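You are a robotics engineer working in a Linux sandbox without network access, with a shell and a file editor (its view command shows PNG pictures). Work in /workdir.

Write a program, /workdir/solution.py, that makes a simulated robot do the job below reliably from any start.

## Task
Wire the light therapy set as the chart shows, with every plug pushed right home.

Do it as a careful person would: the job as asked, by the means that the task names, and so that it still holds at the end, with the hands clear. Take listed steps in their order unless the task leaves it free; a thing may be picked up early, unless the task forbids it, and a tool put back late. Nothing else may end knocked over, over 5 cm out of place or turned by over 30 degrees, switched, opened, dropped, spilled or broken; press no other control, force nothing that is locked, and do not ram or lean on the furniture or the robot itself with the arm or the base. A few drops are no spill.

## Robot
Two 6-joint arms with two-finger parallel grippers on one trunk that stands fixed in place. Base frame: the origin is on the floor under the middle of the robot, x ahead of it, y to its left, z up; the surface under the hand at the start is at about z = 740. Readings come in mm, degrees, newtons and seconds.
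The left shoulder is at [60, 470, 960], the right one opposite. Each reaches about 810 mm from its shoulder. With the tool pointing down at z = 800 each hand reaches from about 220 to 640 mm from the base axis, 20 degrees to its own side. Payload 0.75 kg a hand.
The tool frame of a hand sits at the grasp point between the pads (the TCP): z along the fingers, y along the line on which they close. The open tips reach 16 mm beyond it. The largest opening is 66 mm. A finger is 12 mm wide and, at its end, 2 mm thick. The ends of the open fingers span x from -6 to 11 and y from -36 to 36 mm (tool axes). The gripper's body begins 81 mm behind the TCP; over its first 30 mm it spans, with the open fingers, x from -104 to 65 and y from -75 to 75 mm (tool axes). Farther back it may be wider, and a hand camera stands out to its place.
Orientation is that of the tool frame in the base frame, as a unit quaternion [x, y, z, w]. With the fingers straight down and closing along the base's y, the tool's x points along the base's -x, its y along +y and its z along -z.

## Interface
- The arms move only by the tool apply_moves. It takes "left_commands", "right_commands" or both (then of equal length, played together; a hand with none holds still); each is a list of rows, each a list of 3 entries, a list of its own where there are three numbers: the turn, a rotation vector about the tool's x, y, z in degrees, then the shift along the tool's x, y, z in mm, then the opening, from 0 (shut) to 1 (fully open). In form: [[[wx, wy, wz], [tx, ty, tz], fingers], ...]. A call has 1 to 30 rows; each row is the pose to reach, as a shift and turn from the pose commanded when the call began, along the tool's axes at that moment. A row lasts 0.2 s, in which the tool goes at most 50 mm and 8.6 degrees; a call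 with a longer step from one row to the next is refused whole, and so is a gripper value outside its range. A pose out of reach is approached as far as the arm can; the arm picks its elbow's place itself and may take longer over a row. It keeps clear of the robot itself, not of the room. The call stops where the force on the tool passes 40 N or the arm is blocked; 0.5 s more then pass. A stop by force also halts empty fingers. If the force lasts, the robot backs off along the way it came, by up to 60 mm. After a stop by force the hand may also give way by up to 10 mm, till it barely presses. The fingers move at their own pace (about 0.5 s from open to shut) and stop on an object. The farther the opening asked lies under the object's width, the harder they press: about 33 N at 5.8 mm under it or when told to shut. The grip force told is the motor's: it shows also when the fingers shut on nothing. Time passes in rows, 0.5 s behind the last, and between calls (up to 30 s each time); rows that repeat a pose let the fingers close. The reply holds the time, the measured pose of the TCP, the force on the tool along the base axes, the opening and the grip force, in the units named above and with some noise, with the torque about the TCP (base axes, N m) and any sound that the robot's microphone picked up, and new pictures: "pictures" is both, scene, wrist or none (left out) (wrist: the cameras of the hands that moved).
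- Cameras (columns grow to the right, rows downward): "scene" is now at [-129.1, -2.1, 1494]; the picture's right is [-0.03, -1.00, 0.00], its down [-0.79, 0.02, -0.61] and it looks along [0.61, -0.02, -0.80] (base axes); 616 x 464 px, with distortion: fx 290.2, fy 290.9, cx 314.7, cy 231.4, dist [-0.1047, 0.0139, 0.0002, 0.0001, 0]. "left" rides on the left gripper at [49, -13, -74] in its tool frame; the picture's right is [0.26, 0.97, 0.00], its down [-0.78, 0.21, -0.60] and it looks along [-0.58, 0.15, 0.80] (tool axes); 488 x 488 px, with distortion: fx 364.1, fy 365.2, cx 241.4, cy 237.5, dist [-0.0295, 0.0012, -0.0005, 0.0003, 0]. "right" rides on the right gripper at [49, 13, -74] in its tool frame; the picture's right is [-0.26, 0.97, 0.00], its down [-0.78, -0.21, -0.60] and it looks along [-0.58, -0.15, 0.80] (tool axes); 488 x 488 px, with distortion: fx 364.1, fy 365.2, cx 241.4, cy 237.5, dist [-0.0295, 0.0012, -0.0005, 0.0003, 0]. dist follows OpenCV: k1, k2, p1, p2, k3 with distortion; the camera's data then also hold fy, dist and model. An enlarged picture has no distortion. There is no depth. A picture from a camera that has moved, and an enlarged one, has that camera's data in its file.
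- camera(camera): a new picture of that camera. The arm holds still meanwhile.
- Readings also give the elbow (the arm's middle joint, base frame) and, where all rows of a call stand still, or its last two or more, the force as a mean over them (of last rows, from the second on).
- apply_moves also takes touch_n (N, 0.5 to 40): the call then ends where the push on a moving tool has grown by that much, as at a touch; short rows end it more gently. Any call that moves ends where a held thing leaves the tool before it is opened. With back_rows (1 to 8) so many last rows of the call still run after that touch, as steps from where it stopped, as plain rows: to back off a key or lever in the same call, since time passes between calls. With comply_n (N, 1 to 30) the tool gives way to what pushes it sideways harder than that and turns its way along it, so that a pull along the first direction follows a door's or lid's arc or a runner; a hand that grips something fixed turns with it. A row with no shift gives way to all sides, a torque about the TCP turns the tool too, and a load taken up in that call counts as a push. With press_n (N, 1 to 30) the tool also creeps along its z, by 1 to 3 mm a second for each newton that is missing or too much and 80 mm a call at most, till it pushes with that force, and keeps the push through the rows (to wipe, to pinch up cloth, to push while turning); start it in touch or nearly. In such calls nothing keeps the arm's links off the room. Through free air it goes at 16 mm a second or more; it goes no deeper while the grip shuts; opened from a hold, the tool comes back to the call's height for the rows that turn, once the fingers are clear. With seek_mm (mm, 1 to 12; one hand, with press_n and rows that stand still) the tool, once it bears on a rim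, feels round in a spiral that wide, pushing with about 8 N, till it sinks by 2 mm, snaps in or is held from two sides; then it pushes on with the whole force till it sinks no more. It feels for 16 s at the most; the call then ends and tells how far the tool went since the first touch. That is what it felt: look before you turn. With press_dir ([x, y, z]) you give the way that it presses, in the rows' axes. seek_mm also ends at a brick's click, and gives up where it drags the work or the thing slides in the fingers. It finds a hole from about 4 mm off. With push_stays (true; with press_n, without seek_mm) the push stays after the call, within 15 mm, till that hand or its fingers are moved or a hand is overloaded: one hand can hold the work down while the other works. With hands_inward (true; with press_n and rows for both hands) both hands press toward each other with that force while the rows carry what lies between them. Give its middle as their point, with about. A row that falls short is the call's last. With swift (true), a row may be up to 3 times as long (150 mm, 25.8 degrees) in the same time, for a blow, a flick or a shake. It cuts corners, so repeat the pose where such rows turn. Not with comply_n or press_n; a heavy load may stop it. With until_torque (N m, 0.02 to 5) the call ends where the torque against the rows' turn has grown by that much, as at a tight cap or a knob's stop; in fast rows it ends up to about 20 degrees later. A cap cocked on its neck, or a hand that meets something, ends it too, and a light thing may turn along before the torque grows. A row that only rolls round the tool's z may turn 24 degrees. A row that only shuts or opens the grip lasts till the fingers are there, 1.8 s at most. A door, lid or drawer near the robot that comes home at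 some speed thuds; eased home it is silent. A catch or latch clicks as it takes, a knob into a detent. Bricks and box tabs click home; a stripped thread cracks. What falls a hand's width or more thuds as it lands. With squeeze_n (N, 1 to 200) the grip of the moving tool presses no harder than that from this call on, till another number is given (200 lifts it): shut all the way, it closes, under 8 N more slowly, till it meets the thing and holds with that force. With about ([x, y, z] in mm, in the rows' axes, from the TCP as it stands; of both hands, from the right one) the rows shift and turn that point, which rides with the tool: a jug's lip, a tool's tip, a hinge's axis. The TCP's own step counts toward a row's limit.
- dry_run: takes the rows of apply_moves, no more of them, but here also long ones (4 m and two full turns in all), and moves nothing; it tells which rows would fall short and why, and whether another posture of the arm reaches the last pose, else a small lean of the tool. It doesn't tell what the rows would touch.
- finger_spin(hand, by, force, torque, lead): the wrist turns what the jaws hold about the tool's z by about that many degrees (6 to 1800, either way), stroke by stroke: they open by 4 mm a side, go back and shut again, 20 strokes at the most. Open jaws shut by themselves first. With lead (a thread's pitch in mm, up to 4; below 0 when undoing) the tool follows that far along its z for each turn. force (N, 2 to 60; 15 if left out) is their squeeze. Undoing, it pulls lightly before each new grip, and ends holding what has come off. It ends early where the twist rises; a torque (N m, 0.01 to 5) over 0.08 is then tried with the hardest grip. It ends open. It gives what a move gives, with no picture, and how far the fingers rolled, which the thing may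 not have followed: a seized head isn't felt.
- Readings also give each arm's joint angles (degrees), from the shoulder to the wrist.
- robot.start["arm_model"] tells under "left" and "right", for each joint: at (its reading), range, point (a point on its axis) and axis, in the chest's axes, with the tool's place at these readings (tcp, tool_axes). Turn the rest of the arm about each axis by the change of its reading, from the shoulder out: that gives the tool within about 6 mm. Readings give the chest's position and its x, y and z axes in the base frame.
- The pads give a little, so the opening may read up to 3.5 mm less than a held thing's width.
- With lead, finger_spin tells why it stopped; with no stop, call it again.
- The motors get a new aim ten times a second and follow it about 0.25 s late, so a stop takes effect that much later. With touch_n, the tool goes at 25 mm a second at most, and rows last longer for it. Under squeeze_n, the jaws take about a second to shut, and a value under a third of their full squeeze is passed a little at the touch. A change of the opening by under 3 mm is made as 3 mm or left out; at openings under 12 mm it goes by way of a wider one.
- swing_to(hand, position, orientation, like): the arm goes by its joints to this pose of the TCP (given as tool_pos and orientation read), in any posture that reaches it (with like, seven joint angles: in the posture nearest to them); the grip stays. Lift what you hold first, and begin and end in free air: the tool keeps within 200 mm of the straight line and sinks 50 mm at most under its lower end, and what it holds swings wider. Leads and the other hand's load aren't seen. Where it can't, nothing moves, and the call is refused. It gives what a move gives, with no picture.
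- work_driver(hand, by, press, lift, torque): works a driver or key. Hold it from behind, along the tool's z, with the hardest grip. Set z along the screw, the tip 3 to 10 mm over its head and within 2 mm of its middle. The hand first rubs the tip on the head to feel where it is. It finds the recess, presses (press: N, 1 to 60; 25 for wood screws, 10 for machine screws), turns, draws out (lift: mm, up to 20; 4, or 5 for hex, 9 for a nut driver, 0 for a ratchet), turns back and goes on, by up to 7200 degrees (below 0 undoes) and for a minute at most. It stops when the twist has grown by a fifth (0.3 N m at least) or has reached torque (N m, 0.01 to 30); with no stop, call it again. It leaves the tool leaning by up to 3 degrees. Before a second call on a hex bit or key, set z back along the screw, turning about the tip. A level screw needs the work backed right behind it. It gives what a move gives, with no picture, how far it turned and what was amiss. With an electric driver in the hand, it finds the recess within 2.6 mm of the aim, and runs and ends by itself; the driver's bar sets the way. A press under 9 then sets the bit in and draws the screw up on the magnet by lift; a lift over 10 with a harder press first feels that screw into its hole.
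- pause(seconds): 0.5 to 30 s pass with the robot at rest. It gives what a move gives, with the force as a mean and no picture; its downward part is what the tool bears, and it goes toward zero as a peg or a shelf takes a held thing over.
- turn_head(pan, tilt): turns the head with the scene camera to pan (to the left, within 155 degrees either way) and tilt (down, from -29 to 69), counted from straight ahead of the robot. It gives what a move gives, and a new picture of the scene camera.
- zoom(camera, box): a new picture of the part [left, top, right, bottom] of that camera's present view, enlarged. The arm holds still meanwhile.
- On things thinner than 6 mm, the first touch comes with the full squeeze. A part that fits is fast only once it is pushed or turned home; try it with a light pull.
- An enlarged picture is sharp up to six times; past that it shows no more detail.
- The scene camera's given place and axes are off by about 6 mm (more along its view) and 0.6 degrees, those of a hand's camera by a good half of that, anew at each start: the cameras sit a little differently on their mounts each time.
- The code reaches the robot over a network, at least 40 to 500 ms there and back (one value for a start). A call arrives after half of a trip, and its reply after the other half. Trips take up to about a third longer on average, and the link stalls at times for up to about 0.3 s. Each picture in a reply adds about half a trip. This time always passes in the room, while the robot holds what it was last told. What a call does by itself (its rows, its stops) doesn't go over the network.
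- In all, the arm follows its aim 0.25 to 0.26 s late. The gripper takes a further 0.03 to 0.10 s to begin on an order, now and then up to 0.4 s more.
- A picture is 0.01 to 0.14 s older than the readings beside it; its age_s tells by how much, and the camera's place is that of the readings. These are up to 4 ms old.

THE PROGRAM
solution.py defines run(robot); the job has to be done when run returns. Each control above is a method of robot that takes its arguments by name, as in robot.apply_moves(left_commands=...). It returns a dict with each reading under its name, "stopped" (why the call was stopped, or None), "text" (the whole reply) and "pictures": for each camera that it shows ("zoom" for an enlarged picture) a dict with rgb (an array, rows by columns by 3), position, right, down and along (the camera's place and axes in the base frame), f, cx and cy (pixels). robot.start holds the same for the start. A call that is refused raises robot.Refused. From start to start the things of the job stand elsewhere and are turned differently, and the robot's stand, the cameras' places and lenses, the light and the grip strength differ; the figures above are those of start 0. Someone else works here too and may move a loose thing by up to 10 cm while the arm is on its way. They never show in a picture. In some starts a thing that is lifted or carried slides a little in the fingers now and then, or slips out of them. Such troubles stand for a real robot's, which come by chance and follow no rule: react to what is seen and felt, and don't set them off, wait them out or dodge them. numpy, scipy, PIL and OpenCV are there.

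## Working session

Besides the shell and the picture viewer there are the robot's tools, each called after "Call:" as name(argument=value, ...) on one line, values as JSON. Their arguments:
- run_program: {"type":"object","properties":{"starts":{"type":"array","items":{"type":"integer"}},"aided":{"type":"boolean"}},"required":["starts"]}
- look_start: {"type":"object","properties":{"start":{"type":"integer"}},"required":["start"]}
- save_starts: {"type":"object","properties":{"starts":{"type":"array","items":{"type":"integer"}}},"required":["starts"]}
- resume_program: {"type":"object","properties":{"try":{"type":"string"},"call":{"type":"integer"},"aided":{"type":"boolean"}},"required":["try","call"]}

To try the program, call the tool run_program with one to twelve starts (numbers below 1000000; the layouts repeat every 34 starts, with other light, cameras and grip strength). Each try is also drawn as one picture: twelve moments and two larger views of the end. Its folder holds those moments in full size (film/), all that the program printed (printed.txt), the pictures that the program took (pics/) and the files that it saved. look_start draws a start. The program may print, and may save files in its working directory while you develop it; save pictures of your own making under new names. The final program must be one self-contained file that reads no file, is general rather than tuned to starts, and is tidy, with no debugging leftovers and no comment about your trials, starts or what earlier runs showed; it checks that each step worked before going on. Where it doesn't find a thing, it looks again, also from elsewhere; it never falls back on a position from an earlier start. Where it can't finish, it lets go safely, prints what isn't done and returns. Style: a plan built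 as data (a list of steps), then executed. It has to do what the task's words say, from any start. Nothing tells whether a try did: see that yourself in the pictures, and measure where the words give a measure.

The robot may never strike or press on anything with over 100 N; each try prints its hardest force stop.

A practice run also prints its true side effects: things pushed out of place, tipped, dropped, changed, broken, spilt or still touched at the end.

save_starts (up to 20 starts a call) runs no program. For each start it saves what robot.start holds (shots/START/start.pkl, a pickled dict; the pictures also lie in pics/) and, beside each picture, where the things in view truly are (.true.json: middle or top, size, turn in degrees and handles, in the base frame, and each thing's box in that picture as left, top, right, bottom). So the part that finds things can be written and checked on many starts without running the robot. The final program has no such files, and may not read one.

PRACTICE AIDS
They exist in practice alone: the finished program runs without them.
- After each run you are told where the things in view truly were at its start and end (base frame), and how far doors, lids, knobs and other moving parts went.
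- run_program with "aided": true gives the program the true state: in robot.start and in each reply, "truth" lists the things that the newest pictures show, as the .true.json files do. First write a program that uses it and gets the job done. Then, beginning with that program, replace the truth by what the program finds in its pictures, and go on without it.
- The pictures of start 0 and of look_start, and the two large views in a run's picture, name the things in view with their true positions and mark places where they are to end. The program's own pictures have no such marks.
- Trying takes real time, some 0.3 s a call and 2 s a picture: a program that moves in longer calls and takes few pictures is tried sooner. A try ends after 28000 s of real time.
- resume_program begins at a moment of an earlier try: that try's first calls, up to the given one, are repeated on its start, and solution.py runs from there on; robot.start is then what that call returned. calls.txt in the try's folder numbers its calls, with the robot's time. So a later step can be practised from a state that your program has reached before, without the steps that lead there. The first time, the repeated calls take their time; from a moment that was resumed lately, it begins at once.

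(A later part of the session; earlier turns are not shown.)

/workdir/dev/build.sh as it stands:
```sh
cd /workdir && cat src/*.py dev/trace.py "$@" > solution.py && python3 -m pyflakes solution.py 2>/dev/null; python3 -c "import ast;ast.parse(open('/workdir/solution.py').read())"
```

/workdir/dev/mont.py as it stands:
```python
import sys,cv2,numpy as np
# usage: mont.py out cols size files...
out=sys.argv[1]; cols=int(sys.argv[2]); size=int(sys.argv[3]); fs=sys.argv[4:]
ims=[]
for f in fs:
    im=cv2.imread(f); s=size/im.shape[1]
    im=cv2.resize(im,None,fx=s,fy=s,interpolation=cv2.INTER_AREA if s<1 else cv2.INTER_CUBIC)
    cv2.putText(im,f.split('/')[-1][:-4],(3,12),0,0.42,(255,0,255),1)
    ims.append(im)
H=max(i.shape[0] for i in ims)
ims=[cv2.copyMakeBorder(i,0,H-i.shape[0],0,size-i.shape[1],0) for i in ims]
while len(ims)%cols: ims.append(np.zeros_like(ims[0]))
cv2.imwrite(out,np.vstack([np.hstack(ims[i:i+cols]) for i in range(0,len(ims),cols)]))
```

```bash
cd /workdir && cat src/i_job.py src/j_run.py
```

```text
# ---------------------------------------------------------------- plugging in

LIGHT_PUSH, FIRM_PUSH, CORD_SQUEEZE = 3.0, 12.0, 2.5
MOST_SLIDE = 30.0  # how far pushes may slide a device in all
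HOME_GAP = 3.0  # a plug that seems to stand out by more than this isn't home
IN_HAND_VIEW = (6, 6, 4, 0.6, 0.6, 3)  # how far a device may lie from where a hand's camera expects it


class Plugging:
    """A held plug at its socket. The devices are light and slide before a straight push gets a plug
    home; rolling the plug to and fro takes up the pin's friction, so that a light push will do."""

    def __init__(self, planner, way, device, colour, held):
        self.planner, self.arm, self.roll, self.device, self.colour, self.held = planner, way.arm, way.roll, device, colour, held
        self.pin, self.snaps = PIN_LENGTH[colour], way.arm.link.snaps

    def socket(self):
        return self.device.socket(self.colour)

    def tool(self, depth, twist=0.0):
        """The tool's pose with the pin's tip so deep in the socket."""
        return rolled(self.socket(), self.roll + twist).ahead(depth - self.pin) * self.held.inverse()

    def tip(self):
        return (self.socket().inverse() * self.arm.pose() * self.held)([self.pin, 0, 0])

    def snapped(self):
        return self.arm.link.snaps > self.snaps

    def show(self, tag):  # dev
        P = self.socket().inverse() * self.arm.pose() * self.held  # dev
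        trace(f"#{_N[0]}", tag, "tip", self.tip(), "tilt", np.degrees(P.R[1:, 0]), "F", (self.device.pose.R.T @ self.arm.value("wrist_force")).round(0), tr(self.arm.link, self.device.name, self.socket().p, self.colour))  # dev

    def hide_hand(self, view):
        self.arm.hide_fingers(view)
        pin = lathe([(x, HOLE_RADIUS[self.colour] - 0.4) for x in (0, self.pin)], 12)
        for points in [pin] + [points for points, _ in plug_model(self.colour)]:
            view.hide((view.tool * self.held)(points))
        return view

    def sight(self, reach):
        """From one picture, measure how the plug sits in the fingers and where its socket is."""
        arm, colour, socket, (body, sleeve) = self.arm, self.colour, self.socket(), plug_model(self.colour)
        if arm.value("width") < 9:
            raise Setback(f"the {colour} plug has slipped out of the fingers")
        view = arm.look(np.vstack([(arm.pose() * self.held)(sleeve[0]), socket(ring(0, DISC_RADIUS + reach / 5))]))
        arm.hide_fingers(view, both=False)
        sigma = (3, 1, 2, 8, 4, 0.5)
        fit = match_plug(view, colour, view.tool * self.held, sigma, 30)
        fit = Match(view, [(body[0], EITHER), sleeve], fit.pose, sigma, (4, 3, 2, 2), solid=True)
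        held = upright(view.tool.inverse() * fit.pose, np.cross(view.tool.R.T @ fit.pose.R[:, 0], [0, 1, 0]))
        trace("sight plug", round(fit.share(0), 2), round(fit.share(1), 2), (self.held.inverse() * held).vector())
        if fit.share(0) < 0.3:
            save(view, [fit])  # dev
            raise Setback(f"the {colour} plug has shifted in the fingers")
        self.held, marks = held, socket_model(colour)
        start = slide(self.hide_hand(view), marks, socket, reach)
        match = Match(view, marks, start, (2, 3, 3, 0.01, 0.01, 0.01), (8, 5, 3, 2, 2), prior=socket)
        trace("sight socket", [round(float(match.share(k)), 2) for k in range(3)], (socket.inverse() * match.pose).p)
        save(view, [fit, match])  # dev
        if match.share() < 0.3:
            raise Setback(f"the {self.device.name}'s socket is not where it was")
        self.device.pose = self.device.pose.moved(match.pose.p - socket.p)
        if self.planner.effort(arm, [self.tool(self.pin)], 15) == math.inf:
            raise Setback(f"the {colour} plug can't be pushed home as it is now held")

    def twist(self, push):
        """Roll the plug to one side, to the other and back under a steady push; gives how far it went."""
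        depth, socket = self.tip()[0], self.socket()
        limits = [side * next((twist for twist in np.arange(TWIST, 6, -2) if self.planner.effort(
            self.arm, [self.tool(min(depth, self.pin), side * twist)], 15) < math.inf), 6) for side in (1, -1)]
        twists = np.interp(np.arange(1, 17), [0, 4, 12, 16], [0, *limits, 0])
        self.arm.follow([self.tool(depth + np.sign(push), twist) for twist in twists], push=(socket.R[:, 0] * push, socket.p))
        self.show(f"F={push} {limits[0]:.0f} {limits[1]:.0f}")  # dev
        return self.tip()[0] - depth

    def start_pin(self):
        """From before the socket, line the pin up with it and get it started."""
        for aside in ((0, 0), (0, 0), (0, -1.3), (0, 1.3), (1.3, 0), (-1.3, 0)):
            self.arm.go(self.tool(-42).moved([0, 0, 7]), 10)
            self.sight(45)
            self.arm.go(self.tool(-26), 8)
            self.arm.go(self.tool(-19))
            self.sight(20)
            self.device.pose = self.device.pose.ahead(0, *aside)
            for depth in (-13, -8, -4):
                self.arm.go(self.tool(depth))
                self.show(f"at {depth}")  # dev
            self.arm.go(self.tool(2), learn=False)
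            self.show("poke")  # dev
            for push in (LIGHT_PUSH - 1, LIGHT_PUSH, LIGHT_PUSH + 1):
                self.twist(push)
                if self.tip()[0] > 4:
                    self.device.entered.add(self.colour)
                    return
            self.twist(-LIGHT_PUSH - 1)
        raise Setback(f"the {self.colour} pin did not find the {self.device.name}'s socket")

    def watch(self):
        """How far behind its supposed place the device is seen to stand, past the fingers."""
        view = self.hide_hand(self.arm.look())
        match = Match(view, self.device.model, self.device.pose, (5, 1.5, 1, 0.2, 0.2, 1), (20, 14, 8, 4, 3, 2))
        trace("watch", round(match.share(), 2), (self.socket().inverse() * match.pose.ahead(*self.device.place(self.colour))).vector())
        save(view, [match])  # dev
        return self.socket().inverse()(match.pose(self.device.place(self.colour)))[0] if match.share() > 0.3 else 0.0

    def push_home(self):
        """Twist on, with no more push than keeps the plug going and the device still, till it snaps in."""
        push, most, start, behind, depths = LIGHT_PUSH + 1, FIRM_PUSH, self.device.pose, self.watch(), []
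        for count in range(60):
            if self.snapped():
                break
            if push > 5 and count % 2 == 0 and (slid := self.watch()) > 2.5:
                behind, self.device.slid, most = behind + slid, self.device.slid + slid, max(push - 1, LIGHT_PUSH + 2)
            _, aside, above = start.inverse()(self.device.pose([0, *self.tip()[1:] / 2]))
            self.device.pose = start.ahead(behind, aside, np.clip(above, -2, 2))
            depths.append(self.tip()[0])
            stalled = push >= most and len(depths) > 8 and depths[-1] < depths[-8] + 1
            if stalled or depths[-1] > self.pin + 10 or self.device.slid > MOST_SLIDE:
                break
            went = self.twist(min(push, most))
            push = np.clip(push + (1.0 if went < 0.4 else 0.5 if went < 1.1 else 0 if went < 4 else -0.5), LIGHT_PUSH, most)


# ---------------------------------------------------------------- the job

class Job:
    def __init__(self, robot):
        self.link, self.bench = Link(robot), Bench()
        self.arms = [Arm(self.link, name) for name in SIDE]
        self.planner = Planner(self.arms, self.bench)
        self.scene = None  # the whole picture of the head's camera
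        self.carried = None  # for a plug in a hand: how it is held, and where it lay
        self.handled, self.snags, self.ferries = set(), [], 0

    # -- getting about

    def travel(self, arm, goal, step=35.0):
        """Go to a pose along the lowest arch that clears the devices."""
        line = arm.line(goal, step)
        ends = min(self.planner.clearance(pose, arm.opening) for pose in (arm.pose(), goal))
        for height in (0, 30, 60, 100, 150):
            rises = np.minimum(2.5 * np.sin(np.linspace(0, np.pi, len(line) + 1)[1:]), 1) * height
            poses = [pose.moved(UP * rise) for pose, rise in zip(line, rises)]
            if min(self.planner.clearance(pose, arm.opening) for pose in poses) >= min(20, ends - 1):
                break
        arm.follow(poses)

    def park(self, arm):
        rest = Pose(p=[250, 380 * arm.side, 1050]) * hand_frame(0)
        if norm(arm.pose().p - rest.p) > 40:
            if arm.pose().p[2] < TABLE + 90:
                arm.go(arm.pose().moved([0, 0, 50]), learn=False)
            arm.opening = FULL_OPENING
            self.travel(arm, rest, 42)
        if not arm.aim_known:
            arm.swing(rest)

    def withdraw(self):
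        for arm in self.arms:
            self.park(arm)
        return True

    # -- looking

    def look_from(self, arm, tool):
        """A picture from one open hand, with the other out of its way."""
        self.park(next(other for other in self.arms if other is not arm))
        arm.opening = FULL_OPENING
        self.travel(arm, tool)
        return arm.hide_fingers(arm.look())

    def scan(self):
        """Pictures of the whole table from the hands, high above it."""
        views = [self.look_from(*self.planner.vantage([arm], [x, y * arm.side, TABLE], -20 * arm.side, (-15, -5, 5), 320))
                 for arm in self.arms for x, y in ((350, 300), (530, 300), (510, 70), (350, 70))]
        self.withdraw()
        return views

    def survey(self):
        """With both arms out of the way, look the table over and bring the devices' places up to date."""
        self.withdraw()
        self.scene = self.scene or View(self.link.call("turn_head", pan=0, tilt=50)["pictures"]["scene"])
        boxes = [self.scene.box_round([(x, y + aside, z) for x, z in ((225, TABLE), (700, TABLE + 150)) for aside in (-170, 170)], 220)
                 for y in (370, 0, -370)]
        views = [View(self.link.call("zoom", camera="scene", box=box)["pictures"]["zoom"]) for box in boxes]
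        missing = self.bench.locate(views) and self.bench.locate(views + self.scan())
        if missing:
            raise Setback(f"the {' and the '.join(missing)} can't be found")
        self.bench.views = [self.bench.masked(view) for view in views]
        return True

    def calibrate(self, hand):
        """Calibrate an arm on two devices; gives whether they stood still meanwhile."""
        self.survey()
        arm = next(arm for arm in self.arms if arm.name == hand)
        devices = [self.bench.devices[name] for name in ("controller", "power pack" if arm.side > 0 else "timer")]
        calibration = Calibration(arm, devices)
        for index, stances in enumerate((CONTROLLER_STANCES, OUTER_STANCES)):
            place = calibration.rough[index]
            target = place([0, 0 if index else 30 * arm.side, 45])
            for yaw, pitch, roll, distance in stances:
                tools = [facing(target, place.yaw + (yaw - more) * arm.side, pitch + more / 3, roll * arm.side, distance)
                         for more in (0, 15, 30, -15)]
                tools = [tool for tool in tools if arm.strain(tool) < 4 and self.planner.clearance(tool, FULL_OPENING) > 25]
                if tools:
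                    self.travel(arm, tools[0])
                    calibration.add(index)
        self.survey()
        still = all(norm((place.inverse() * device.pose).vector()) < 4 for place, device in zip(calibration.rough, devices))
        return still and len(calibration.sights) >= 4

    def inspect(self, arms, device, colour):
        """Look at a socket from close by with an empty hand and note just where its device stands.
        If a plug is seen in the socket, give how far it still stands out."""
        socket = device.socket(colour)
        pitches = (-15, -5, 5, 15, 25) if colour in device.entered else (15, 25, 5, 35)
        view = self.look_from(*self.planner.vantage(arms, socket.p, socket.yaw, pitches, 190))
        match = Match(view, device.model, slide(view, device.model, device.pose, 40), IN_HAND_VIEW)
        trace("inspect", device.name, round(match.share(), 2), (device.pose.inverse() * match.pose).vector(), match.pose.p)
        if match.share() < 0.35:
            save(view, [match])  # dev
            raise Setback(f"the {device.name} is not where it was")
        device.pose = match.pose
        if colour not in device.entered:
            return None
        socket = device.socket(colour)
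        fit = max((Match(view, plug_model(colour), socket.ahead(-gap), (3, 1, 1, 0.1, 3, 2), (6, 4, 3, 2, 2), solid=True)
                   for gap in np.arange(0, PIN_LENGTH[colour], 3.0)), key=lambda match: match.agree.sum())
        filled = share_of(colour, view, fit.pose([(x, y, 0) for x in range(-34, -10, 2) for y in (-2, 0, 2)]))
        trace("  gap", round(fit.share(), 2), round(filled, 2), (socket.inverse() * fit.pose).vector())
        save(view, [match, fit])  # dev
        return -socket.inverse()(fit.pose.p)[0] if fit.share() > 0.25 and fit.share() + filled > 0.8 else None

    def find_plugs(self, colour):
        """The loose plugs of a lead. Where the head's camera leaves a doubt, the hands look too."""
        plugs = self.bench.loose_plugs(colour)
        if not plugs or plugs[0][0] < 1.0 or len(self.snags) > 1:
            self.bench.views += [self.bench.masked(view) for view in self.scan()]
            plugs = self.bench.loose_plugs(colour)
        return [pose for _, pose in plugs]

    # -- handling plugs and cords

    def pick(self, arm, colour, plug, pitch):
        """Take up a lying plug; gives its pose in the tool's frame. Till it is held, its place counts as a snag."""
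        self.snags.append(plug.p)
        arm.opening = 50
        self.travel(arm, (plug * plug_grip(pitch)).ahead(0, 0, -65))
        view = self.bench.masked(arm.hide_fingers(arm.look()))
        guesses = [pose for _, pose in spot_plugs(view, colour, plug.p, (55, 55), 1.0)[:3]] + [plug]
        matches = [match_plug(view, colour, pose, (8, 8, 6, 8, 3, 12), 15) for pose in guesses]
        match = max(matches, key=lambda m: m.support() + m.share(0) - norm(m.pose.p - plug.p) / 100)
        trace("hover", [round(float(m.share(0)), 2) for m in matches], [round(m.support(), 2) for m in matches], match.pose.p, (plug.inverse() * upright(match.pose)).vector())
        if match.share(0) < 0.45:
            save(view, [match])  # dev
            raise Setback(f"no {colour} plug is made out where one seemed to lie")
        plug = upright(match.pose)
        if self.planner.pick_effort(arm, plug * plug_grip(pitch)) == math.inf or self.bench.room([plug([-14, 0, 0])]) < 0:
            raise Setback(f"the {colour} plug lies out of this grip's reach")
        held = self.grasp(arm, colour, plug, pitch)
        self.carried = held, arm.pose() * held
        self.handled.add(colour)
        self.snags.clear()
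        arm.go(arm.pose().moved([0, 0, 40]), 10)
        return held

    def grasp(self, arm, colour, plug, pitch):
        """From just above a plug: look at it closely, come down round it and shut the fingers."""
        grip = plug_grip(pitch)
        arm.opening = PICK_OPENING + 5
        arm.go((plug * grip).ahead(0, 0, -22), 15)
        view = arm.hide_fingers(arm.look(plug([[8, 0, 0], [-44, 0, 0]]), 170))
        match = match_plug(view, colour, plug, (4, 4, 3, 8, 2, 5), 40)
        trace("close", round(match.share(0), 2), match.pose.p, (plug.inverse() * upright(match.pose, plug.R[:, 2])).vector())
        save(view, [match])  # dev
        if match.share(0) < 0.4:
            raise Setback(f"the {colour} plug has moved")
        plug = upright(match.pose, plug.R[:, 2])
        self.descend(arm, plug * grip)
        arm.grip(0)
        held = Pose(grip.inverse().R, arm.pose().inverse()(plug.p) * [1, 0, 1])
        trace("shut", arm.value("width"), held.p - grip.inverse().p)
        if not 11 < arm.value("width") < 16:
            raise Setback(f"the fingers did not shut on the {colour} plug alone")
        return held

    @staticmethod
    def descend(arm, tool):
        """Come down the last way to a grip, without pressing on anything that lies under the fingers."""
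        arm.opening = PICK_OPENING
        for back in (14, 9):
            arm.go(tool.ahead(0, 0, -back), 8)
        for _ in range(3):
            short = tool.inverse()(arm.pose().p)[2]
            if short < -12.5:
                raise Setback("something lies under the fingers")
            arm.go(tool, 4, learn=False)
            trace("down", short, arm.pose().p - tool.p, arm.value("wrist_force"))
            if abs(arm.pose().p[2] - tool.p[2]) < 1.2:
                break

    @staticmethod
    def release(arm):
        arm.follow([arm.pose()], learn=False)
        arm.grip(PICK_OPENING + 5)
        arm.go(arm.pose().ahead(0, 0, -45), 12, learn=False)

    def lay_down(self, arm, held, place, above=0.5):
        tool, self.carried = place * held.inverse(), None
        self.travel(arm, tool.moved([0, 0, 40]), 20)
        arm.go(tool.moved([0, 0, above + 5.5]), 10)
        arm.go(tool.moved([0, 0, above]), learn=False)
        self.release(arm)

    def let_go(self):
        """Open the hands after a setback; a plug that is being carried is first put back."""
        for arm in self.arms:
            if arm.opening == 0 and self.carried and arm.value("width") > 9:
                held, place = self.carried
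                with contextlib.suppress(Setback):
                    arm.go((arm.pose() * held).ahead(-25) * held.inverse(), 10, learn=False)
                    self.lay_down(arm, held, place, 4)
            if arm.opening == 0:
                with contextlib.suppress(Setback):
                    self.release(arm)
        self.carried = None

    def haul(self, colour, plug, socket):
        """Draw a lead into the open by its cord, held so lightly that it slips before it pulls on anything."""
        self.snags.clear()
        if len(self.bench.views) <= 3:
            self.bench.views += [self.bench.masked(view) for view in self.scan()]
        arm, cord, pitch, shift = self.planner.haul(colour, plug, socket)
        trace("haul", arm.name, cord.p, cord.yaw, pitch, shift)
        arm.opening = 50
        self.travel(arm, (cord * cord_grip(pitch)).ahead(0, 0, -65))
        view = self.bench.masked(arm.hide_fingers(arm.look()))
        seen = [(norm(pose.p - cord.p) + 40 * doubt + abs(wrap(pose.yaw + yaw - cord.yaw)) / 2, pose.turned(yaw))
                for doubt, pose in cord_spots(view, colour, cord.p, (35, 35), 1.0) for yaw in (0, 180)]
        miss, cord = min(seen, key=lambda pair: pair[0], default=(math.inf, cord))
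        trace("cord", miss, cord.p, cord.yaw)
        tool = cord * cord_grip(pitch)
        if miss > 45 or self.planner.pick_effort(arm, tool) == math.inf:
            raise Setback(f"the {colour} cord can't be taken where it seemed to lie")
        self.descend(arm, tool)
        arm.grip(0, CORD_SQUEEZE)
        trace("cord width", arm.value("width"))
        arm.go(tool.moved(0.2 * shift + 18 * UP), 6, learn=False)
        arm.go(tool.moved(shift + 30 * UP), 10, learn=False)
        trace("cord width", arm.value("width"))
        self.release(arm)

    def fetch(self, colour, socket, ways, first):
        """A loose plug and the way to take it to a socket. Where there is none, a plug is
        brought to a better place instead, and None is given."""
        plugs = self.find_plugs(colour)
        if colour not in self.handled and not self.snags:
            plugs = sorted(plugs, key=lambda plug: plug.p[0], reverse=first == "far")[:1]
        if any(colour in device.entered for device in self.bench.devices.values()):
            plugs = plugs[:1]
        free = [plug for plug in plugs if sum(norm(plug.p - snag) < 20 for snag in self.snags) < 2]
        if free:
            way, plug = min(((self.planner.best_way(plug, ways), plug) for plug in free), key=lambda pair: pair[0].effort)
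            trace("way", way.effort, way.arm.name, way.pitch, way.roll, plug.p, plug.yaw, "least", ways[0].effort)
            if way.effort < ways[0].effort + 6 + 5 * self.ferries:
                return plug, way
            ferry = self.planner.ferry(colour, free, ways)
            if ferry:
                arm, plug, pitch, place = ferry
                trace("ferry", arm.name, plug.p, plug.yaw, pitch, place.p, place.yaw)
                self.lay_down(arm, self.pick(arm, colour, plug, pitch), place)
                self.ferries += 1
                return None
            if way.effort < math.inf:
                return plug, way
        self.haul(colour, plugs[0] if plugs else None, socket)
        return None

    # -- the steps

    def connect(self, name, colour, first="near"):
        """One round of work on a socket; gives whether its plug is home."""
        device = self.bench.devices[name]
        self.survey()
        device.home.discard(colour)
        ways = self.planner.ways_in(device.socket(colour), colour)
        if not ways:
            raise Setback(f"no hand reaches the {name}'s {colour} socket")
        if colour in device.entered:
            way = ways[0]
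            gap = self.inspect([way.arm], device, colour)
            if gap is None:
                device.entered.discard(colour)
                raise Setback(f"the {colour} plug has come out of the {name}")
            plug = rolled(device.socket(colour), way.roll).ahead(-gap)
            way.arm.opening = 40
            self.travel(way.arm, (plug * plug_grip(way.pitch)).ahead(0, 0, -55))
            work = Plugging(self.planner, way, device, colour, self.grasp(way.arm, colour, plug, way.pitch))
        else:
            found = self.fetch(colour, device.socket(colour), ways, first)
            if not found:
                return False
            plug, way = found
            self.inspect([way.arm], device, colour)
            work = Plugging(self.planner, way, device, colour, self.pick(way.arm, colour, plug, way.pitch))
            self.travel(way.arm, work.tool(-55).moved([0, 0, 35]), 20)
            work.start_pin()
            self.carried, self.ferries = None, 0
        work.push_home()
        self.release(way.arm)
        if work.snapped():
            device.home.add(colour)
        gap = self.inspect([way.arm], device, colour)
        trace("RESULT", name, colour, work.snapped(), gap, tr(self.link, name, device.socket(colour).p, colour))
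        if gap is not None and gap < (HOME_GAP if work.snapped() else 0.5):
            device.home.add(colour)
        else:
            device.home.discard(colour)
        return colour in device.home

    def confirm(self, name, colour):
        """See that a plug is still home, and work on it if it isn't; gives whether it is."""
        device = self.bench.devices[name]
        if colour in device.home:
            try:
                gap = self.inspect(self.arms, device, colour)
            except Setback:
                self.survey()
                gap = self.inspect(self.arms, device, colour)
            if gap is not None and gap < HOME_GAP:
                return True
        return self.connect(name, colour)


# ---------------------------------------------------------------- the plan

# The chart joins each socket of the controller to the device that takes the lead of its colour. The ends
# are listed in the order of work, with the plug of the coiled lead (near or far) that is taken for the first.
WIRING = [("black", "power pack", "controller", "far"), ("blue", "blue panel", "controller", "near"),
          ("yellow", "controller", "timer", "near"), ("red", "red panel", "controller", "near")]

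# A step's action gives whether it is done; it is called till it is, so many rounds at the most.
Step = namedtuple("Step", "aim action arguments rounds vital")


def make_plan():
    sockets = [(name, colour, first) for colour, *names, first in WIRING for name in names]
    return ([Step("find the devices", Job.survey, (), 3, True)]
            + [Step(f"calibrate the {hand} arm", Job.calibrate, (hand,), 4, True) for hand in SIDE]
            + [Step(f"{colour} plug home in the {name}", Job.connect, (name, colour, first), 10, False)
               for name, colour, first in sockets]
            + [Step(f"{colour} plug home in the {name}", Job.confirm, (name, colour), 8, False)
               for name, colour, _ in sorted(sockets, key=lambda socket: socket[0])]
            + [Step("hands clear", Job.withdraw, (), 3, False)])


def carry_out(job, step):
    for _ in range(step.rounds):
        trace("STEP", step.action.__name__, step.arguments, _N[0], job.link.last.get("clock"))
        dump(job, step)  # dev
        try:
            if step.action(job, *step.arguments):
                return True
        except Setback as setback:
            trace("SETBACK", setback)
            job.let_go()
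    return False


def run(robot):
    job, plan = Job(robot), make_plan()
    done = {step.aim: False for step in plan}
    plan = resume(job, plan)  # dev
    for step in plan:
        done[step.aim] = carry_out(job, step)
        if step.vital and not done[step.aim]:
            done[plan[-1].aim] = carry_out(job, plan[-1])
            break
    undone = [aim for aim, reached in done.items() if not reached]
    print("Not done: " + "; ".join(undone) if undone else "All eight plugs are home.")
```

```bash
cd /workdir && cat dev/trace.py dev/load.py dev/dv.py dev/summ.py dev/resume.py; python3 dev/summ.py 018
```

```text
import pickle, time
np.set_printoptions(suppress=True, linewidth=220, precision=2)
_LOG = open("trace.txt", "w"); _N = [0]
def trace(*a):
    print(*[np.round(x, 2) if isinstance(x, (float, np.floating)) else x for x in a], file=_LOG, flush=True)
def record(name, arguments, reply):
    _N[0] += 1
    r = dict(reply); r["pictures"] = {k: {a: b for a, b in p.items() if a != "rgb"} for k, p in reply.get("pictures", {}).items()}
    for k, p in reply.get("pictures", {}).items():
        cv2.imwrite(f"v{_N[0]:04d}_{k}.jpg", p["rgb"][..., ::-1], [cv2.IMWRITE_JPEG_QUALITY, 97])
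    with open("calls.pkl", "ab") as f: pickle.dump((_N[0], name, arguments, r), f)
    skip = ("clock", "left_", "right_", "chest", "head", "left joints", "right joints", "taken")
    extra = [l for l in reply["text"].split("\n") if not l.startswith(skip) and "times; it has" not in l and l]
    if extra or reply["stopped"]: trace(f"  #{_N[0]} {name}", reply["stopped"], extra)
def save(v, ms):
    im = np.ascontiguousarray(v.image[..., ::-1].astype(np.uint8))
    for m in ms:
        for p, a, o in zip(m.pixels, m.agree, m.open):
            if o: cv2.circle(im, tuple(np.round(p * 16).astype(int)), 14, (0, 255, 0) if a > .5 else (255, 0, 255), -1, cv2.LINE_AA, 4)
    cv2.imwrite(f"s{_N[0]:04d}.jpg", im); trace(f"  [s{_N[0]:04d}]")
def tr(link, name, p, colour):
    return [(t['name'][:10], [int(c) for c in t['centre']]) for t in link.last.get('truth', []) if 'centre' in t and ((t['name'] == colour + ' plug' and norm(t['centre'] - p) < 60) or all(w in t['name'] for w in name.split()))]
def dump(job, step):
    st = dict(arms=[{k: getattr(a, k) for k in ("offsets", "mount", "bias", "friction", "aim", "aim_known", "opening")} for a in job.arms],
              devices={n: (d.pose and (d.pose.R, d.pose.p), d.entered, d.home) for n, d in job.bench.devices.items()}, handled=job.handled, snaps=job.link.snaps,
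              step=(step.action.__name__, step.arguments))
    with open("states.pkl", "ab") as f: pickle.dump((_N[0], st), f)
def resume(job, plan): return plan
import pickle,sys,os
def lib(*extra):
    ns={'trace':lambda *a:None,'record':lambda *a:None,'__name__':'lib'}
    import glob
    src=''.join(open(f).read() for f in sorted(glob.glob('/workdir/src/*.py')))
    exec(compile(src,'lib','exec'),ns)
    for e in extra: exec(open(e).read(),ns)
    ns['np'].set_printoptions(suppress=True,linewidth=220,precision=2)
    return ns
def calls(run):
    out={}
    with open(f'/workdir/runs/{run}/calls.pkl','rb') as f:
        while True:
            try: n,name,args,r=pickle.load(f)
            except EOFError: break
            out[n]=(name,args,r)
    return out
def pic(run,C,n,k=None):
    import cv2
    k=k or list(C[n][2]['pictures'])[0]
    p=dict(C[n][2]['pictures'][k]); p['rgb']=cv2.imread(f'/workdir/runs/{run}/v{n:04d}_{k}.jpg')[...,::-1].copy(); return p
import sys,re; sys.path.insert(0,'/workdir/dev')
from load import *
globals().update(lib())
import pickle
class FakeLink:
    def __init__(s,start): s.last=pickle.load(open(f'/workdir/shots/{start}/start.pkl','rb'))
def arms12():
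    link=FakeLink(12); A={}
    for l in open('/workdir/dev/cal12.txt'):
        n=l.split()[0]; o,m=[eval(x) for x in re.findall(r'\[.*?\]',l)]
        A[n]=Arm(link,n); A[n].offsets=np.array(o); A[n].mount=np.array(m)
    return A
def getview(run,C,n,arm):
    k=n
    while 'left_tool_pos' not in C[k][2]: k-=1
    arm.link.last=C[k][2]
    return arm.view(pic(run,C,n))
def draw(v,m,scale=1,pts=None):
    im=cv2.resize(v.image[...,::-1].astype(np.uint8),None,fx=scale,fy=scale,interpolation=cv2.INTER_CUBIC)
    for mm in (m if isinstance(m,list) else [m]):
        for p,a in zip(mm.pixels,mm.agree):
            if abs(p).max()<5000: cv2.circle(im,tuple(np.round(((p+.5)*scale-.5)*16).astype(int)),14,(0,255,0) if a>.5 else (255,0,255),-1,cv2.LINE_AA,4)
    for p in (pts if pts is not None else []): cv2.drawMarker(im,tuple(np.round(p*scale).astype(int)),(255,255,0),cv2.MARKER_CROSS,12)
    return im
def sheet(ims,cols,size=380,out='/workdir/dev/m.png'):
    ims=[cv2.resize(i,(size,int(size*i.shape[0]/i.shape[1])),interpolation=cv2.INTER_AREA) for i in ims]
    H=max(i.shape[0] for i in ims); ims=[cv2.copyMakeBorder(i,0,H-i.shape[0],0,0,0) for i in ims]
    while len(ims)%cols: ims.append(np.zeros_like(ims[0]))
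    cv2.imwrite(out,np.vstack([np.hstack(ims[i:i+cols]) for i in range(0,len(ims),cols)]))
"""python3 dev/summ.py runprefix : one line per try"""
import sys,glob,re
for d in sorted(glob.glob(f'/workdir/runs/{sys.argv[1]}*')):
    out=[]; t=''; ev=[]
    for l in open(d+'/trace.txt'):
        if l.startswith('STEP'): t=l.split()[-1]; n=l.split()[-2]; kind=l.split()[1]
        elif l.startswith('RESULT'):
            m=re.match(r'RESULT (.*) (\w+) (True|False) (\S+)',l); out.append(f"{m[2][:3]}>{m[1][0]}{'' if m[3]=='True' else '!NOSNAP'}")
        elif l.startswith('ferry'): out.append('f')
        elif l.startswith('haul'): out.append('HAUL')
        elif l.startswith('SETBACK'):
            w=l[8:].strip()
            for a,b in (('is made out','unseen'),('not where it was','lost'),('has moved','moved'),('out of this','reach'),("can't be taken",'cord?'),('did not shut','width'),('under the fingers','blocked')):
                if a in w: w=b+('-socket' if 'socket' in w else '')
            if out and out[-1].startswith('[') and w[:50] in out[-1]: out[-1]+='+'
            else: out.append(f'[{n}:{w[:50]}]')
        elif l.startswith('  #') and 'heard: snap' not in l: out.append('{'+l.strip()[:110]+'}')
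    try: p=open(d+'/printed.txt').read().strip().split('\n')[-1][:90]
    except: p='?'
    print(d.split('/')[-1],t,n,' '.join(out),'|',p)
"""python3 dev/resume.py run call 'python expr for plan' [extra.py]: builds solution.py to go on from a dumped state."""
import sys,pickle,subprocess,numpy as np
run,N,expr=sys.argv[1],int(sys.argv[2]),sys.argv[3]
with open(f'/workdir/runs/{run}/states.pkl','rb') as f:
    while True:
        n,st=pickle.load(f)
        if n==N: break
def plain(x):
    if isinstance(x,np.ndarray): return x.tolist()
    if isinstance(x,dict): return {k:plain(v) for k,v in x.items()}
    if isinstance(x,(list,tuple)): return [plain(v) for v in x]
    if isinstance(x,np.generic): return x.item()
    return x
open('/workdir/dev/_state.py','w').write(f'''
STATE={plain(st)!r}
_run=run
def run(robot):
    robot.start["pictures"]={{k:robot.camera(camera=k)["pictures"][k] for k in SIDE}}
    if "left_tool_pos" not in robot.start: robot.start.update({{k:v for k,v in robot.pause(seconds=0.5).items() if k!="pictures"}})
    _run(robot)
def resume(job, plan):
    for arm,st in zip(job.arms,STATE["arms"]):
        for k,v in st.items(): setattr(arm,k,np.array(v) if isinstance(v,list) else v)
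    for n,(p,e,h) in STATE["devices"].items():
        d=job.bench.devices[n]; d.pose,d.entered,d.home=Pose(*p),e,h
    job.handled=STATE["handled"]
    return {expr}
''')
subprocess.run(['sh','/workdir/dev/build.sh','dev/_state.py',*sys.argv[4:]])
018_start13 1904.7 1031 bla>p [95:lost-socket] bla>c f [159:unseen] f [166:unseen] f [173:unseen] f [198:unseen] HAUL f [257:unseen] f [263:unseen] f [270:unseen] f [295:unseen] HAUL [354:unseen]+++ HAUL blu>c [507:unseen]+++ HAUL yel>c yel>t f red>r [759:unseen]+ HAUL red>c f [861:reach] f [867:reach] HAUL [874:cord?] f [899:reach] f [906:reach] HAUL HAUL {#978 apply_moves stopped in row 4 (right hand): the held thing left the tool; the commanded pose is now the me} [947:the right arm was stopped: stopped in row 4 (right] HAUL | Not done: blue plug home in the blue panel
018_start16 948.1 550 [62:lost]++ bla>p bla>c f blu>b blu>c yel>c [306:unseen]+ HAUL f yel>t f red>r red>c | All eight plugs are home.
018_start18 967.8 504 bla>p bla>c f blu>b blu>c yel>c [280:unseen]+ HAUL yel>t f red>r red>c | All eight plugs are home.
018_start20 2560.5 1314 bla>p bla>c f [134:unseen] f [140:unseen] f [147:unseen] f [172:unseen] HAUL f [231:unseen] f [237:unseen] f [244:unseen] f [269:unseen] HAUL [327:unseen]+++ HAUL [432:unseen]+++ HAUL [537:unseen]+++ HAUL yel>c yel>t f red>r [787:unseen]+ HAUL [838:unseen]+ HAUL [889:unseen]+ HAUL [940:unseen] f [948:unseen] f [955:unseen] f [980:unseen] f [1005:unseen] HAUL f [1063:unseen] f blu>b blu>c [1185:unseen]+ HAUL [1237:unseen]+ HAUL [1288:unseen]+ | Not done: red plug home in the controller
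018_start23 1141.3 745 [62:lost]+++++++++ bla>c f blu>b blu>c yel>c yel>t f red>r [616:moved] red>c [684:lost]+++++++ | Not done: black plug home in the power pack
018_start25 1442.8 707 bla>p bla>c f blu>b blu>c yel>c [296:unseen]+ HAUL [314:cord?] [339:unseen]+ HAUL [357:cord?] [381:unseen]+ HAUL [435:unseen] f red>r [514:unseen] red>c [586:unseen]+ HAUL [638:unseen]+ HAUL [690:unseen]+ | Not done: yellow plug home in the timer
018_start28 1035.2 569 bla>p bla>c f blu>b blu>c [235:unseen]+++ HAUL yel>c yel>t f red>r [486:moved] red>c | All eight plugs are home.
018_start3 963.9 573 bla>p bla>c f [135:unseen] f [141:unseen] f blu>b blu>c yel>c yel>t f red>r red>c [491:lost]+++++++ | Not done: blue plug home in the blue panel
018_start33 1200.4 655 bla>p bla>c f blu>b [197:reach]+ HAUL blu>c yel>c yel>t f red>r red>c [526:lost]+++++++ red>c!NOSNAP | Not done: black plug home in the controller
018_start5 1109.2 576 bla>p bla>c f blu>b blu>c yel>c [307:unseen]+ HAUL yel>t f red>r [460:unseen]+ HAUL red>c | All eight plugs are home.
018_start8 995.4 618 bla>p bla>c f blu>b blu>c yel>c yel>t f red>r [385:lost] [430:moved]++++++++++++++++ | Not done: red plug home in the controller
018_start9 1121.5 591 [62:lost] bla>p bla>c f blu>b blu>c yel>c yel>c!NOSNAP [343:unseen]+ HAUL f yel>t f red>r red>c | All eight plugs are home.
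```

```bash
cd /workdir && for s in 18 16 5 9 28 3; do echo "== $s"; grep -n -B8 -A1 "is made out" runs/018_start$s/trace.txt | grep -E "candidate|way|ferry|hover|\[s" | head -12 | cut -c1-230; done
```

```text
== 18
478-  candidate yellow 0.89 [438.89  97.39 756.5 ] -149.85
479-  candidate yellow 0.85 [493.51  68.48 756.5 ] 4.69
480-way 6.3 right 40 0 [471.18 123.05 756.5 ] 49.54 least 3.11
484-hover [0.0] [0.0] [471.18 123.05 756.5 ] [ 0.  0.  0. -0.  0.  0.]
485-  [s0288]
497-  candidate yellow 0.85 [493.51  68.45 756.5 ] 4.71
498-  candidate yellow 0.75 [427.54  71.84 756.5 ] 41.64
499-way 6.32 right 40 0 [471.3  123.21 756.5 ] 49.52 least 3.09
503-hover [0.0] [0.0] [471.3  123.21 756.5 ] [ 0.  0.  0. -0. -0. -0.]
504-  [s0297]
== 16
530-  candidate yellow 1.23 [345.61  79.34 756.5 ] 121.96
531-  candidate yellow 0.77 [478.53  28.56 756.5 ] 3.54
532-way 3.63 right 20 0 [345.61  79.34 756.5 ] 121.96 least 0.87
536-hover [0.0] [0.0] [345.61  79.34 756.5 ] [ 0.  0.  0. -0.  0.  0.]
537-  [s0314]
547-  candidate yellow 1.23 [345.63  79.36 756.5 ] 121.96
548-  candidate yellow 0.78 [478.53  28.58 756.5 ] 3.57
549-way 3.64 right 20 0 [345.63  79.36 756.5 ] 121.96 least 0.87
553-hover [0.0] [0.0] [345.63  79.36 756.5 ] [ 0.  0.  0. -0.  0. -0.]
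554-  [s0323]
== 5
526-  candidate yellow 1.25 [350.59  -3.76 756.5 ] 126.34
527-way 1.01 right 15 8 [350.59  -3.76 756.5 ] 126.34 least 1.0
531-hover [0.0] [0.0] [350.59  -3.76 756.5 ] [ 0.  0.  0. -0. -0. -0.]
532-  [s0315]
541-  candidate yellow 1.25 [350.64  -3.77 756.5 ] 126.31
542-way 1.01 right 15 8 [350.64  -3.77 756.5 ] 126.31 least 1.01
546-hover [0.0] [0.0] [350.64  -3.77 756.5 ] [ 0.  0.  0. -0.  0.  0.]
547-  [s0323]
766-  candidate red 1.2 [389.82  66.87 756.5 ] 58.24
767-way 1.58 right 30 -8 [389.82  66.87 756.5 ] 58.24 least 1.43
771-hover [0.0] [0.0] [389.82  66.87 756.5 ] [ 0.  0.  0. -0.  0. -0.]
772-  [s0468]
== 9
575-  candidate yellow 1.12 [419.14 108.79 756.5 ] 85.29
576-  candidate yellow 0.76 [230.49 269.77 756.5 ] 89.94
577-way 4.56 right 35 -24 [419.14 108.79 756.5 ] 85.29 least 0.97
581-hover [0.0] [0.0] [419.14 108.79 756.5 ] [ 0.  0.  0. -0. -0. -0.]
582-  [s0351]
593-  candidate yellow 0.78 [499.59  20.84 756.5 ] 4.86
594-  candidate yellow 0.75 [230.46 269.75 756.5 ] 89.78
595-way 4.56 right 35 -24 [419.14 108.75 756.5 ] 85.32 least 0.97
599-hover [0.0] [0.0] [419.14 108.75 756.5 ] [0. 0. 0. 0. 0. 0.]
600-  [s0360]
== 28
401-  candidate yellow 0.78 [358.31 -51.96 756.5 ] -72.15
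402-  candidate yellow 0.77 [230.59 306.48 756.5 ] 90.37
403-way 2.17 right 25 16 [310.67 -10.16 756.5 ] 89.62 least 2.14
407-hover [0.0] [0.0] [310.67 -10.16 756.5 ] [ 0.  0.  0. -0. -0. -0.]
408-  [s0243]
422-  candidate yellow 0.79 [358.31 -51.91 756.5 ] -72.19
423-  candidate yellow 0.76 [230.53 306.47 756.5 ] 90.1
424-way 2.14 right 25 16 [351.33  -8.72 756.5 ] 90.84 least 2.14
428-hover [0.0] [0.0] [351.33  -8.72 756.5 ] [ 0.  0.  0. -0.  0.  0.]
429-  [s0252]
460-  candidate yellow 0.76 [230.52 306.47 756.5 ] 90.1
461-  candidate yellow 0.75 [347.97 -36.02 756.5 ] 90.07
== 3
228-  candidate blue 1.28 [395.12 -77.7  756.5 ] 88.92
229-  candidate blue 1.27 [437.33 -78.75 756.5 ] 89.53
230-way inf left 30 -8 [395.12 -77.7  756.5 ] 88.92 least 1.32
231-ferry right [395.12 -77.7  756.5 ] 88.92 20 [405.  -40.  756.5] -30.0
233-hover [0.0] [0.0] [395.12 -77.7  756.5 ] [ 0.  0.  0.  0. -0. -0.]
234-  [s0141]
244-  candidate blue 1.28 [395.25 -77.53 756.5 ] 88.84
245-  candidate blue 1.27 [437.37 -78.79 756.5 ] 89.48
246-way inf left 30 -8 [395.25 -77.53 756.5 ] 88.84 least 1.32
247-ferry right [395.25 -77.53 756.5 ] 88.84 20 [405.  -40.  756.5] -30.0
249-hover [0.0] [0.0] [395.25 -77.53 756.5 ] [0. 0. 0. 0. 0. 0.]
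250-  [s0148]
```

```bash
cd /workdir && python3 dev/mont.py dev/m.png 4 380 runs/018_start18/s0288.jpg runs/018_start16/s0314.jpg runs/018_start5/s0315.jpg runs/018_start3/s0141.jpg runs/018_start23/s0*.jpg 2>&1 | tail -1; grep -n "inspect" runs/018_start23/trace.txt | head -5; grep -n -A1 "inspect power" runs/018_start16/trace.txt runs/018_start9/trace.txt | head -20
```

```text
130:inspect power pack 0.32 [-15.8   -0.16  -0.36  -0.23   4.18  -1.33] [536.82 261.44 739.64]
172:inspect power pack 0.28 [-15.56   0.5   -6.26  -0.12   4.45  -3.38] [537.18 262.1  733.74]
212:inspect power pack 0.28 [-16.08   0.72  -6.25  -0.2    4.34  -3.56] [536.68 262.37 733.75]
255:inspect power pack 0.28 [-15.44   0.48  -6.03  -0.08   4.43  -3.41] [537.29 262.07 733.97]
291:inspect power pack 0.25 [-15.14   0.56  -5.34  -0.02   4.31  -3.58] [537.58 262.06 734.66]
runs/018_start16/trace.txt:104:inspect power pack 0.25 [-11.7    0.12  -3.76  -0.17   3.99  -3.18] [534.06 396.75 736.24]
runs/018_start16/trace.txt-105-  [s0067]
--
runs/018_start16/trace.txt:119:inspect power pack 0.35 [-12.77  -0.81   0.12  -0.53   3.82  -1.25] [533.02 395.82 740.12]
runs/018_start16/trace.txt-120-  [s0074]
--
runs/018_start16/trace.txt:134:inspect power pack 0.25 [-12.19   0.57  -6.24  -0.17   4.25  -3.92] [533.57 397.11 733.76]
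runs/018_start16/trace.txt-135-  [s0081]
--
runs/018_start16/trace.txt:150:inspect power pack 0.35 [-12.67  -0.82   0.81  -0.54   3.77  -0.98] [533.06 395.78 740.81]
runs/018_start16/trace.txt-151-      leads 89 left 1 32.86 27.07 99.42 13.34 45.93 -72.02 1.0 1.0 -1.0 1.0 1.0 -1.0 0.0 -0.44 -0.25 0.02 -0.01 0.0 0.13 -0.55 -0.82 0.56 0.1 -0.64 0.09 0.34 -0.03 0.06 -0.07 0.11 0.28 -0.12 0.49 0.09 0.15 0.29
--
runs/018_start16/trace.txt:200:inspect power pack 0.61 [ 0.48 -0.54  2.25  0.24 -1.72  1.98] [535.64 394.81 743.13]
runs/018_start16/trace.txt-201-  gap 0.36 1.0 [-1.18  0.19 -0.01 -0.    0.01 -0.16]
--
runs/018_start16/trace.txt:913:inspect power pack 0.68 [-9.67 -1.44  1.68  0.03  0.98  1.21] [536.24 394.64 741.68]
runs/018_start16/trace.txt-914-  gap 0.37 1.0 [-1.01 -0.37 -0.06 -0.   -0.15  0.48]
--
runs/018_start9/trace.txt:107:inspect power pack 0.34 [-20.9    1.62   0.31  -0.28   4.97  -1.52] [516.34 407.35 740.31]
runs/018_start9/trace.txt-108-  [s0067]
```

```bash
cd /workdir && ls runs/018_start23/s0*.jpg | head -3; python3 dev/mont.py dev/m.png 3 488 runs/018_start18/s0288.jpg runs/018_start16/s0314.jpg runs/018_start3/s0141.jpg runs/018_start16/s0067.jpg runs/018_start9/s0067.jpg runs/018_start23/s0067.jpg; grep -n "survey power" runs/018_start23/trace.txt | head; grep -n "cal \|^   " runs/018_start23/trace.txt | grep -v leads | head -50 | cut -c1-200
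```

```text
runs/018_start23/s0085.jpg
runs/018_start23/s0110.jpg
runs/018_start23/s0135.jpg
8:survey power pack 1 (array([552.53, 259.77, 740.  ]), -6.1, np.float64(0.66))
14:survey power pack 1 (array([552.58, 259.88, 740.  ]), -6.2, np.float64(0.63))
50:survey power pack 1 (array([552.56, 259.92, 740.  ]), -6.3, np.float64(0.63))
56:survey power pack 1 (array([552.54, 259.9 , 740.  ]), -6.2, np.float64(0.63))
92:survey power pack 1 (array([552.57, 259.84, 740.  ]), -6.2, np.float64(0.63))
98:survey power pack 1 (array([552.54, 259.89, 740.  ]), -6.2, np.float64(0.63))
140:survey power pack 1 (array([552.6 , 259.91, 740.  ]), -6.2, np.float64(0.63))
182:survey power pack 1 (array([552.58, 259.91, 740.  ]), -6.2, np.float64(0.62))
222:survey power pack 1 (array([552.59, 259.91, 740.  ]), -6.2, np.float64(0.63))
265:survey power pack 1 (array([552.56, 259.87, 740.  ]), -6.2, np.float64(0.63))
16:cal controller 0.93 [ 0.07  2.05  4.41  1.93 -3.24  0.53] 0.63
17:    [-1.79 -0.15 -0.44  3.75  1.13 -1.62 -0.07  2.03 -0.93 -0.01  0.12  0.03 -8.04  3.69  0.42  0.    0.    0.  ] 2.1
19:cal controller 0.88 [ 2.11 -0.17  3.92 -0.33 -0.51  0.47] 0.6
20:    [ -1.3   -0.59   0.61   3.01   0.64  -0.46   0.22   2.05  -1.     0.36   0.41   0.01 -10.57   4.32   1.09   0.     0.     0.  ] 3.8
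22:cal controller 0.85 [ 1.33  1.11 -0.27 -0.05 -0.15 -0.28] 0.6
23:    [ -1.18  -0.7    0.81   2.91   0.45  -0.17   0.14   2.01  -1.13   0.28   0.53   0.   -10.72   4.36   1.17   0.     0.     0.  ] 4.7
25:cal controller 0.88 [ 0.18  1.12  0.01 -0.14 -0.08 -0.15] 0.59
26:    [ -1.13  -0.72   0.78   2.87   0.52  -0.06   0.58   1.9   -1.09   0.23   0.56   0.   -11.26   4.63   1.18   0.     0.     0.  ] 5.7
28:cal controller 0.89 [ 0.88 -0.73 -0.03 -0.1  -0.3  -0.18] 0.58
29:    [ -1.18  -0.64   0.63   2.88   0.55  -0.25   0.56   2.09  -1.18   0.28   0.65   0.   -10.52   4.49   1.02   0.     0.     0.  ] 7.3
31:cal controller 0.93 [ 0.11 -0.51  0.37  0.18 -0.08  0.16] 0.59
32:    [ -1.2   -0.52   0.46   2.85   0.58  -0.29   0.54   2.18  -1.29   0.36   0.66   0.01 -10.05   4.26   1.01   0.     0.     0.  ] 8.1
34:cal controller 0.88 [ 0.22  0.05 -0.12 -0.06 -0.16 -0.18] 0.59
35:    [ -1.21  -0.53   0.47   2.85   0.57  -0.32   0.49   2.25  -1.34   0.37   0.68   0.01 -10.     4.3    0.96   0.     0.     0.  ] 8.5
37:cal power pack 0.84 [-13.22  -1.77   0.94  -0.02  -0.01   1.94] 0.59
38:    [ -1.27  -0.55   0.5    2.84   0.54  -0.33   0.3    2.3   -1.15   0.36   0.71   0.01  -9.33   4.83   1.01 -12.53  -1.15   1.93] 10.6
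40:cal power pack 0.62 [-0.55 -0.63  1.37  0.17  0.02  0.05] 0.59
41:    [ -1.29  -0.58   0.54   2.83   0.52  -0.37   0.38   2.39  -0.92   0.4    0.72   0.01  -9.23   5.03   0.98 -12.72  -1.36   1.93] 12.9
43:cal power pack 0.57 [-0.38  0.24  1.01 -0.16 -0.05 -0.19] 0.55
44:    [ -1.3   -0.58   0.53   2.84   0.48  -0.38   0.25   2.25  -0.76   0.37   0.75   0.01  -8.94   4.85   0.99 -12.54  -1.29   1.85] 14.2
58:cal controller 0.92 [-26.98   9.43  -5.48   2.67   2.84  -0.25] 0.61
59:    [-0.31  0.48 -0.84 -3.61  1.44 -0.54 -2.9  -0.61  2.96  0.07 -0.02 -0.01 -1.8  -3.33  0.6   0.    0.    0.  ] 2.1
61:cal controller 0.87 [ 0.6  -0.96  4.31  0.39 -0.61 -0.21] 0.56
62:    [ 0.23  0.58 -0.74 -4.2   1.71  0.96 -2.66 -0.7   3.03 -0.08  0.27  0.02 -4.51 -5.74 -0.05  0.    0.    0.  ] 3.5
64:cal controller 0.84 [ 3.36 -0.52  0.26 -0.17 -0.54  0.06] 0.58
65:    [ 0.48  0.3  -0.28 -4.36  1.36  1.65 -2.95 -0.65  2.94  0.07  0.44  0.03 -5.32 -6.15 -0.39  0.    0.    0.  ] 4.9
67:cal controller 0.88 [ 0.23 -0.62  0.2   0.21 -0.05  0.3 ] 0.51
68:    [ 0.52  0.21 -0.17 -4.36  1.36  1.73 -2.67 -0.65  2.96  0.15  0.43  0.03 -5.89 -6.96 -0.38  0.    0.    0.  ] 5.7
70:cal controller 0.88 [ 1.59  0.16 -0.09 -0.07 -0.41 -0.43] 0.6
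71:    [ 0.5   0.3  -0.33 -4.33  1.4   1.59 -2.62 -0.89  2.79  0.12  0.5   0.03 -5.41 -6.48 -0.32  0.    0.    0.  ] 7.9
73:cal controller 0.91 [ 0.19 -0.04  0.2  -0.    0.   -0.08] 0.58
74:    [ 0.51  0.32 -0.34 -4.33  1.41  1.62 -2.61 -0.85  2.8   0.13  0.48  0.03 -5.44 -6.43 -0.36  0.    0.    0.  ] 8.1
76:cal controller 0.87 [ 0.86 -0.04  0.07  0.13 -0.34 -0.02] 0.59
77:    [ 0.51  0.34 -0.4  -4.3   1.43  1.56 -2.58 -0.97  2.74  0.15  0.51  0.03 -5.35 -6.38 -0.33  0.    0.    0.  ] 9.3
79:cal timer 0.95 [-11.53   0.86   0.67   0.31   0.51   0.34] 0.58
80:    [  0.48   0.31  -0.37  -4.3    1.4    1.56  -2.68  -0.93   2.98   0.19   0.49   0.03  -4.94  -6.53  -0.37 -10.82   0.38   0.19] 11.6
82:cal timer 0.95 [0.01 0.33 0.79 0.27 0.39 0.3 ] 0.59
83:    [  0.44   0.28  -0.36  -4.31   1.36   1.51  -2.65  -0.84   3.29   0.24   0.49   0.03  -4.58  -6.47  -0.34 -10.51   0.26   0.38] 13.9
85:cal timer 0.93 [-0.47  0.18  0.08  0.17  0.38 -0.22] 0.58
86:    [  0.47   0.28  -0.35  -4.31   1.36   1.59  -2.62  -0.7    3.36   0.27   0.46   0.03  -4.66  -6.35  -0.4  -10.6    0.44   0.25] 15.2[ WARN:0@0.015] global loadsave.cpp:275 findDecoder imread_('runs/018_start23/s0067.jpg'): can't open/read file: check file path/integrity
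Traceback (most recent call last):
  File "/workdir/dev/mont.py", line 6, in <module>
    im=cv2.imread(f); s=size/im.shape[1]
                             ^^^^^^^^
AttributeError: 'NoneType' object has no attribute 'shape'
```

View /workdir/dev/m.png

```text
read_image /workdir/dev/m.png failed: ret.returncode=1, ret.stderr=b'convert: the picture is 1520x6840 pixels; each side may be at most 4096\n'
```

```bash
cd /workdir && python3 dev/mont.py dev/m.png 3 488 runs/018_start18/s0288.jpg runs/018_start16/s0314.jpg runs/018_start3/s0141.jpg runs/018_start16/s0067.jpg runs/018_start9/s0067.jpg runs/018_start23/s0085.jpg
```

```text
(no output)
```

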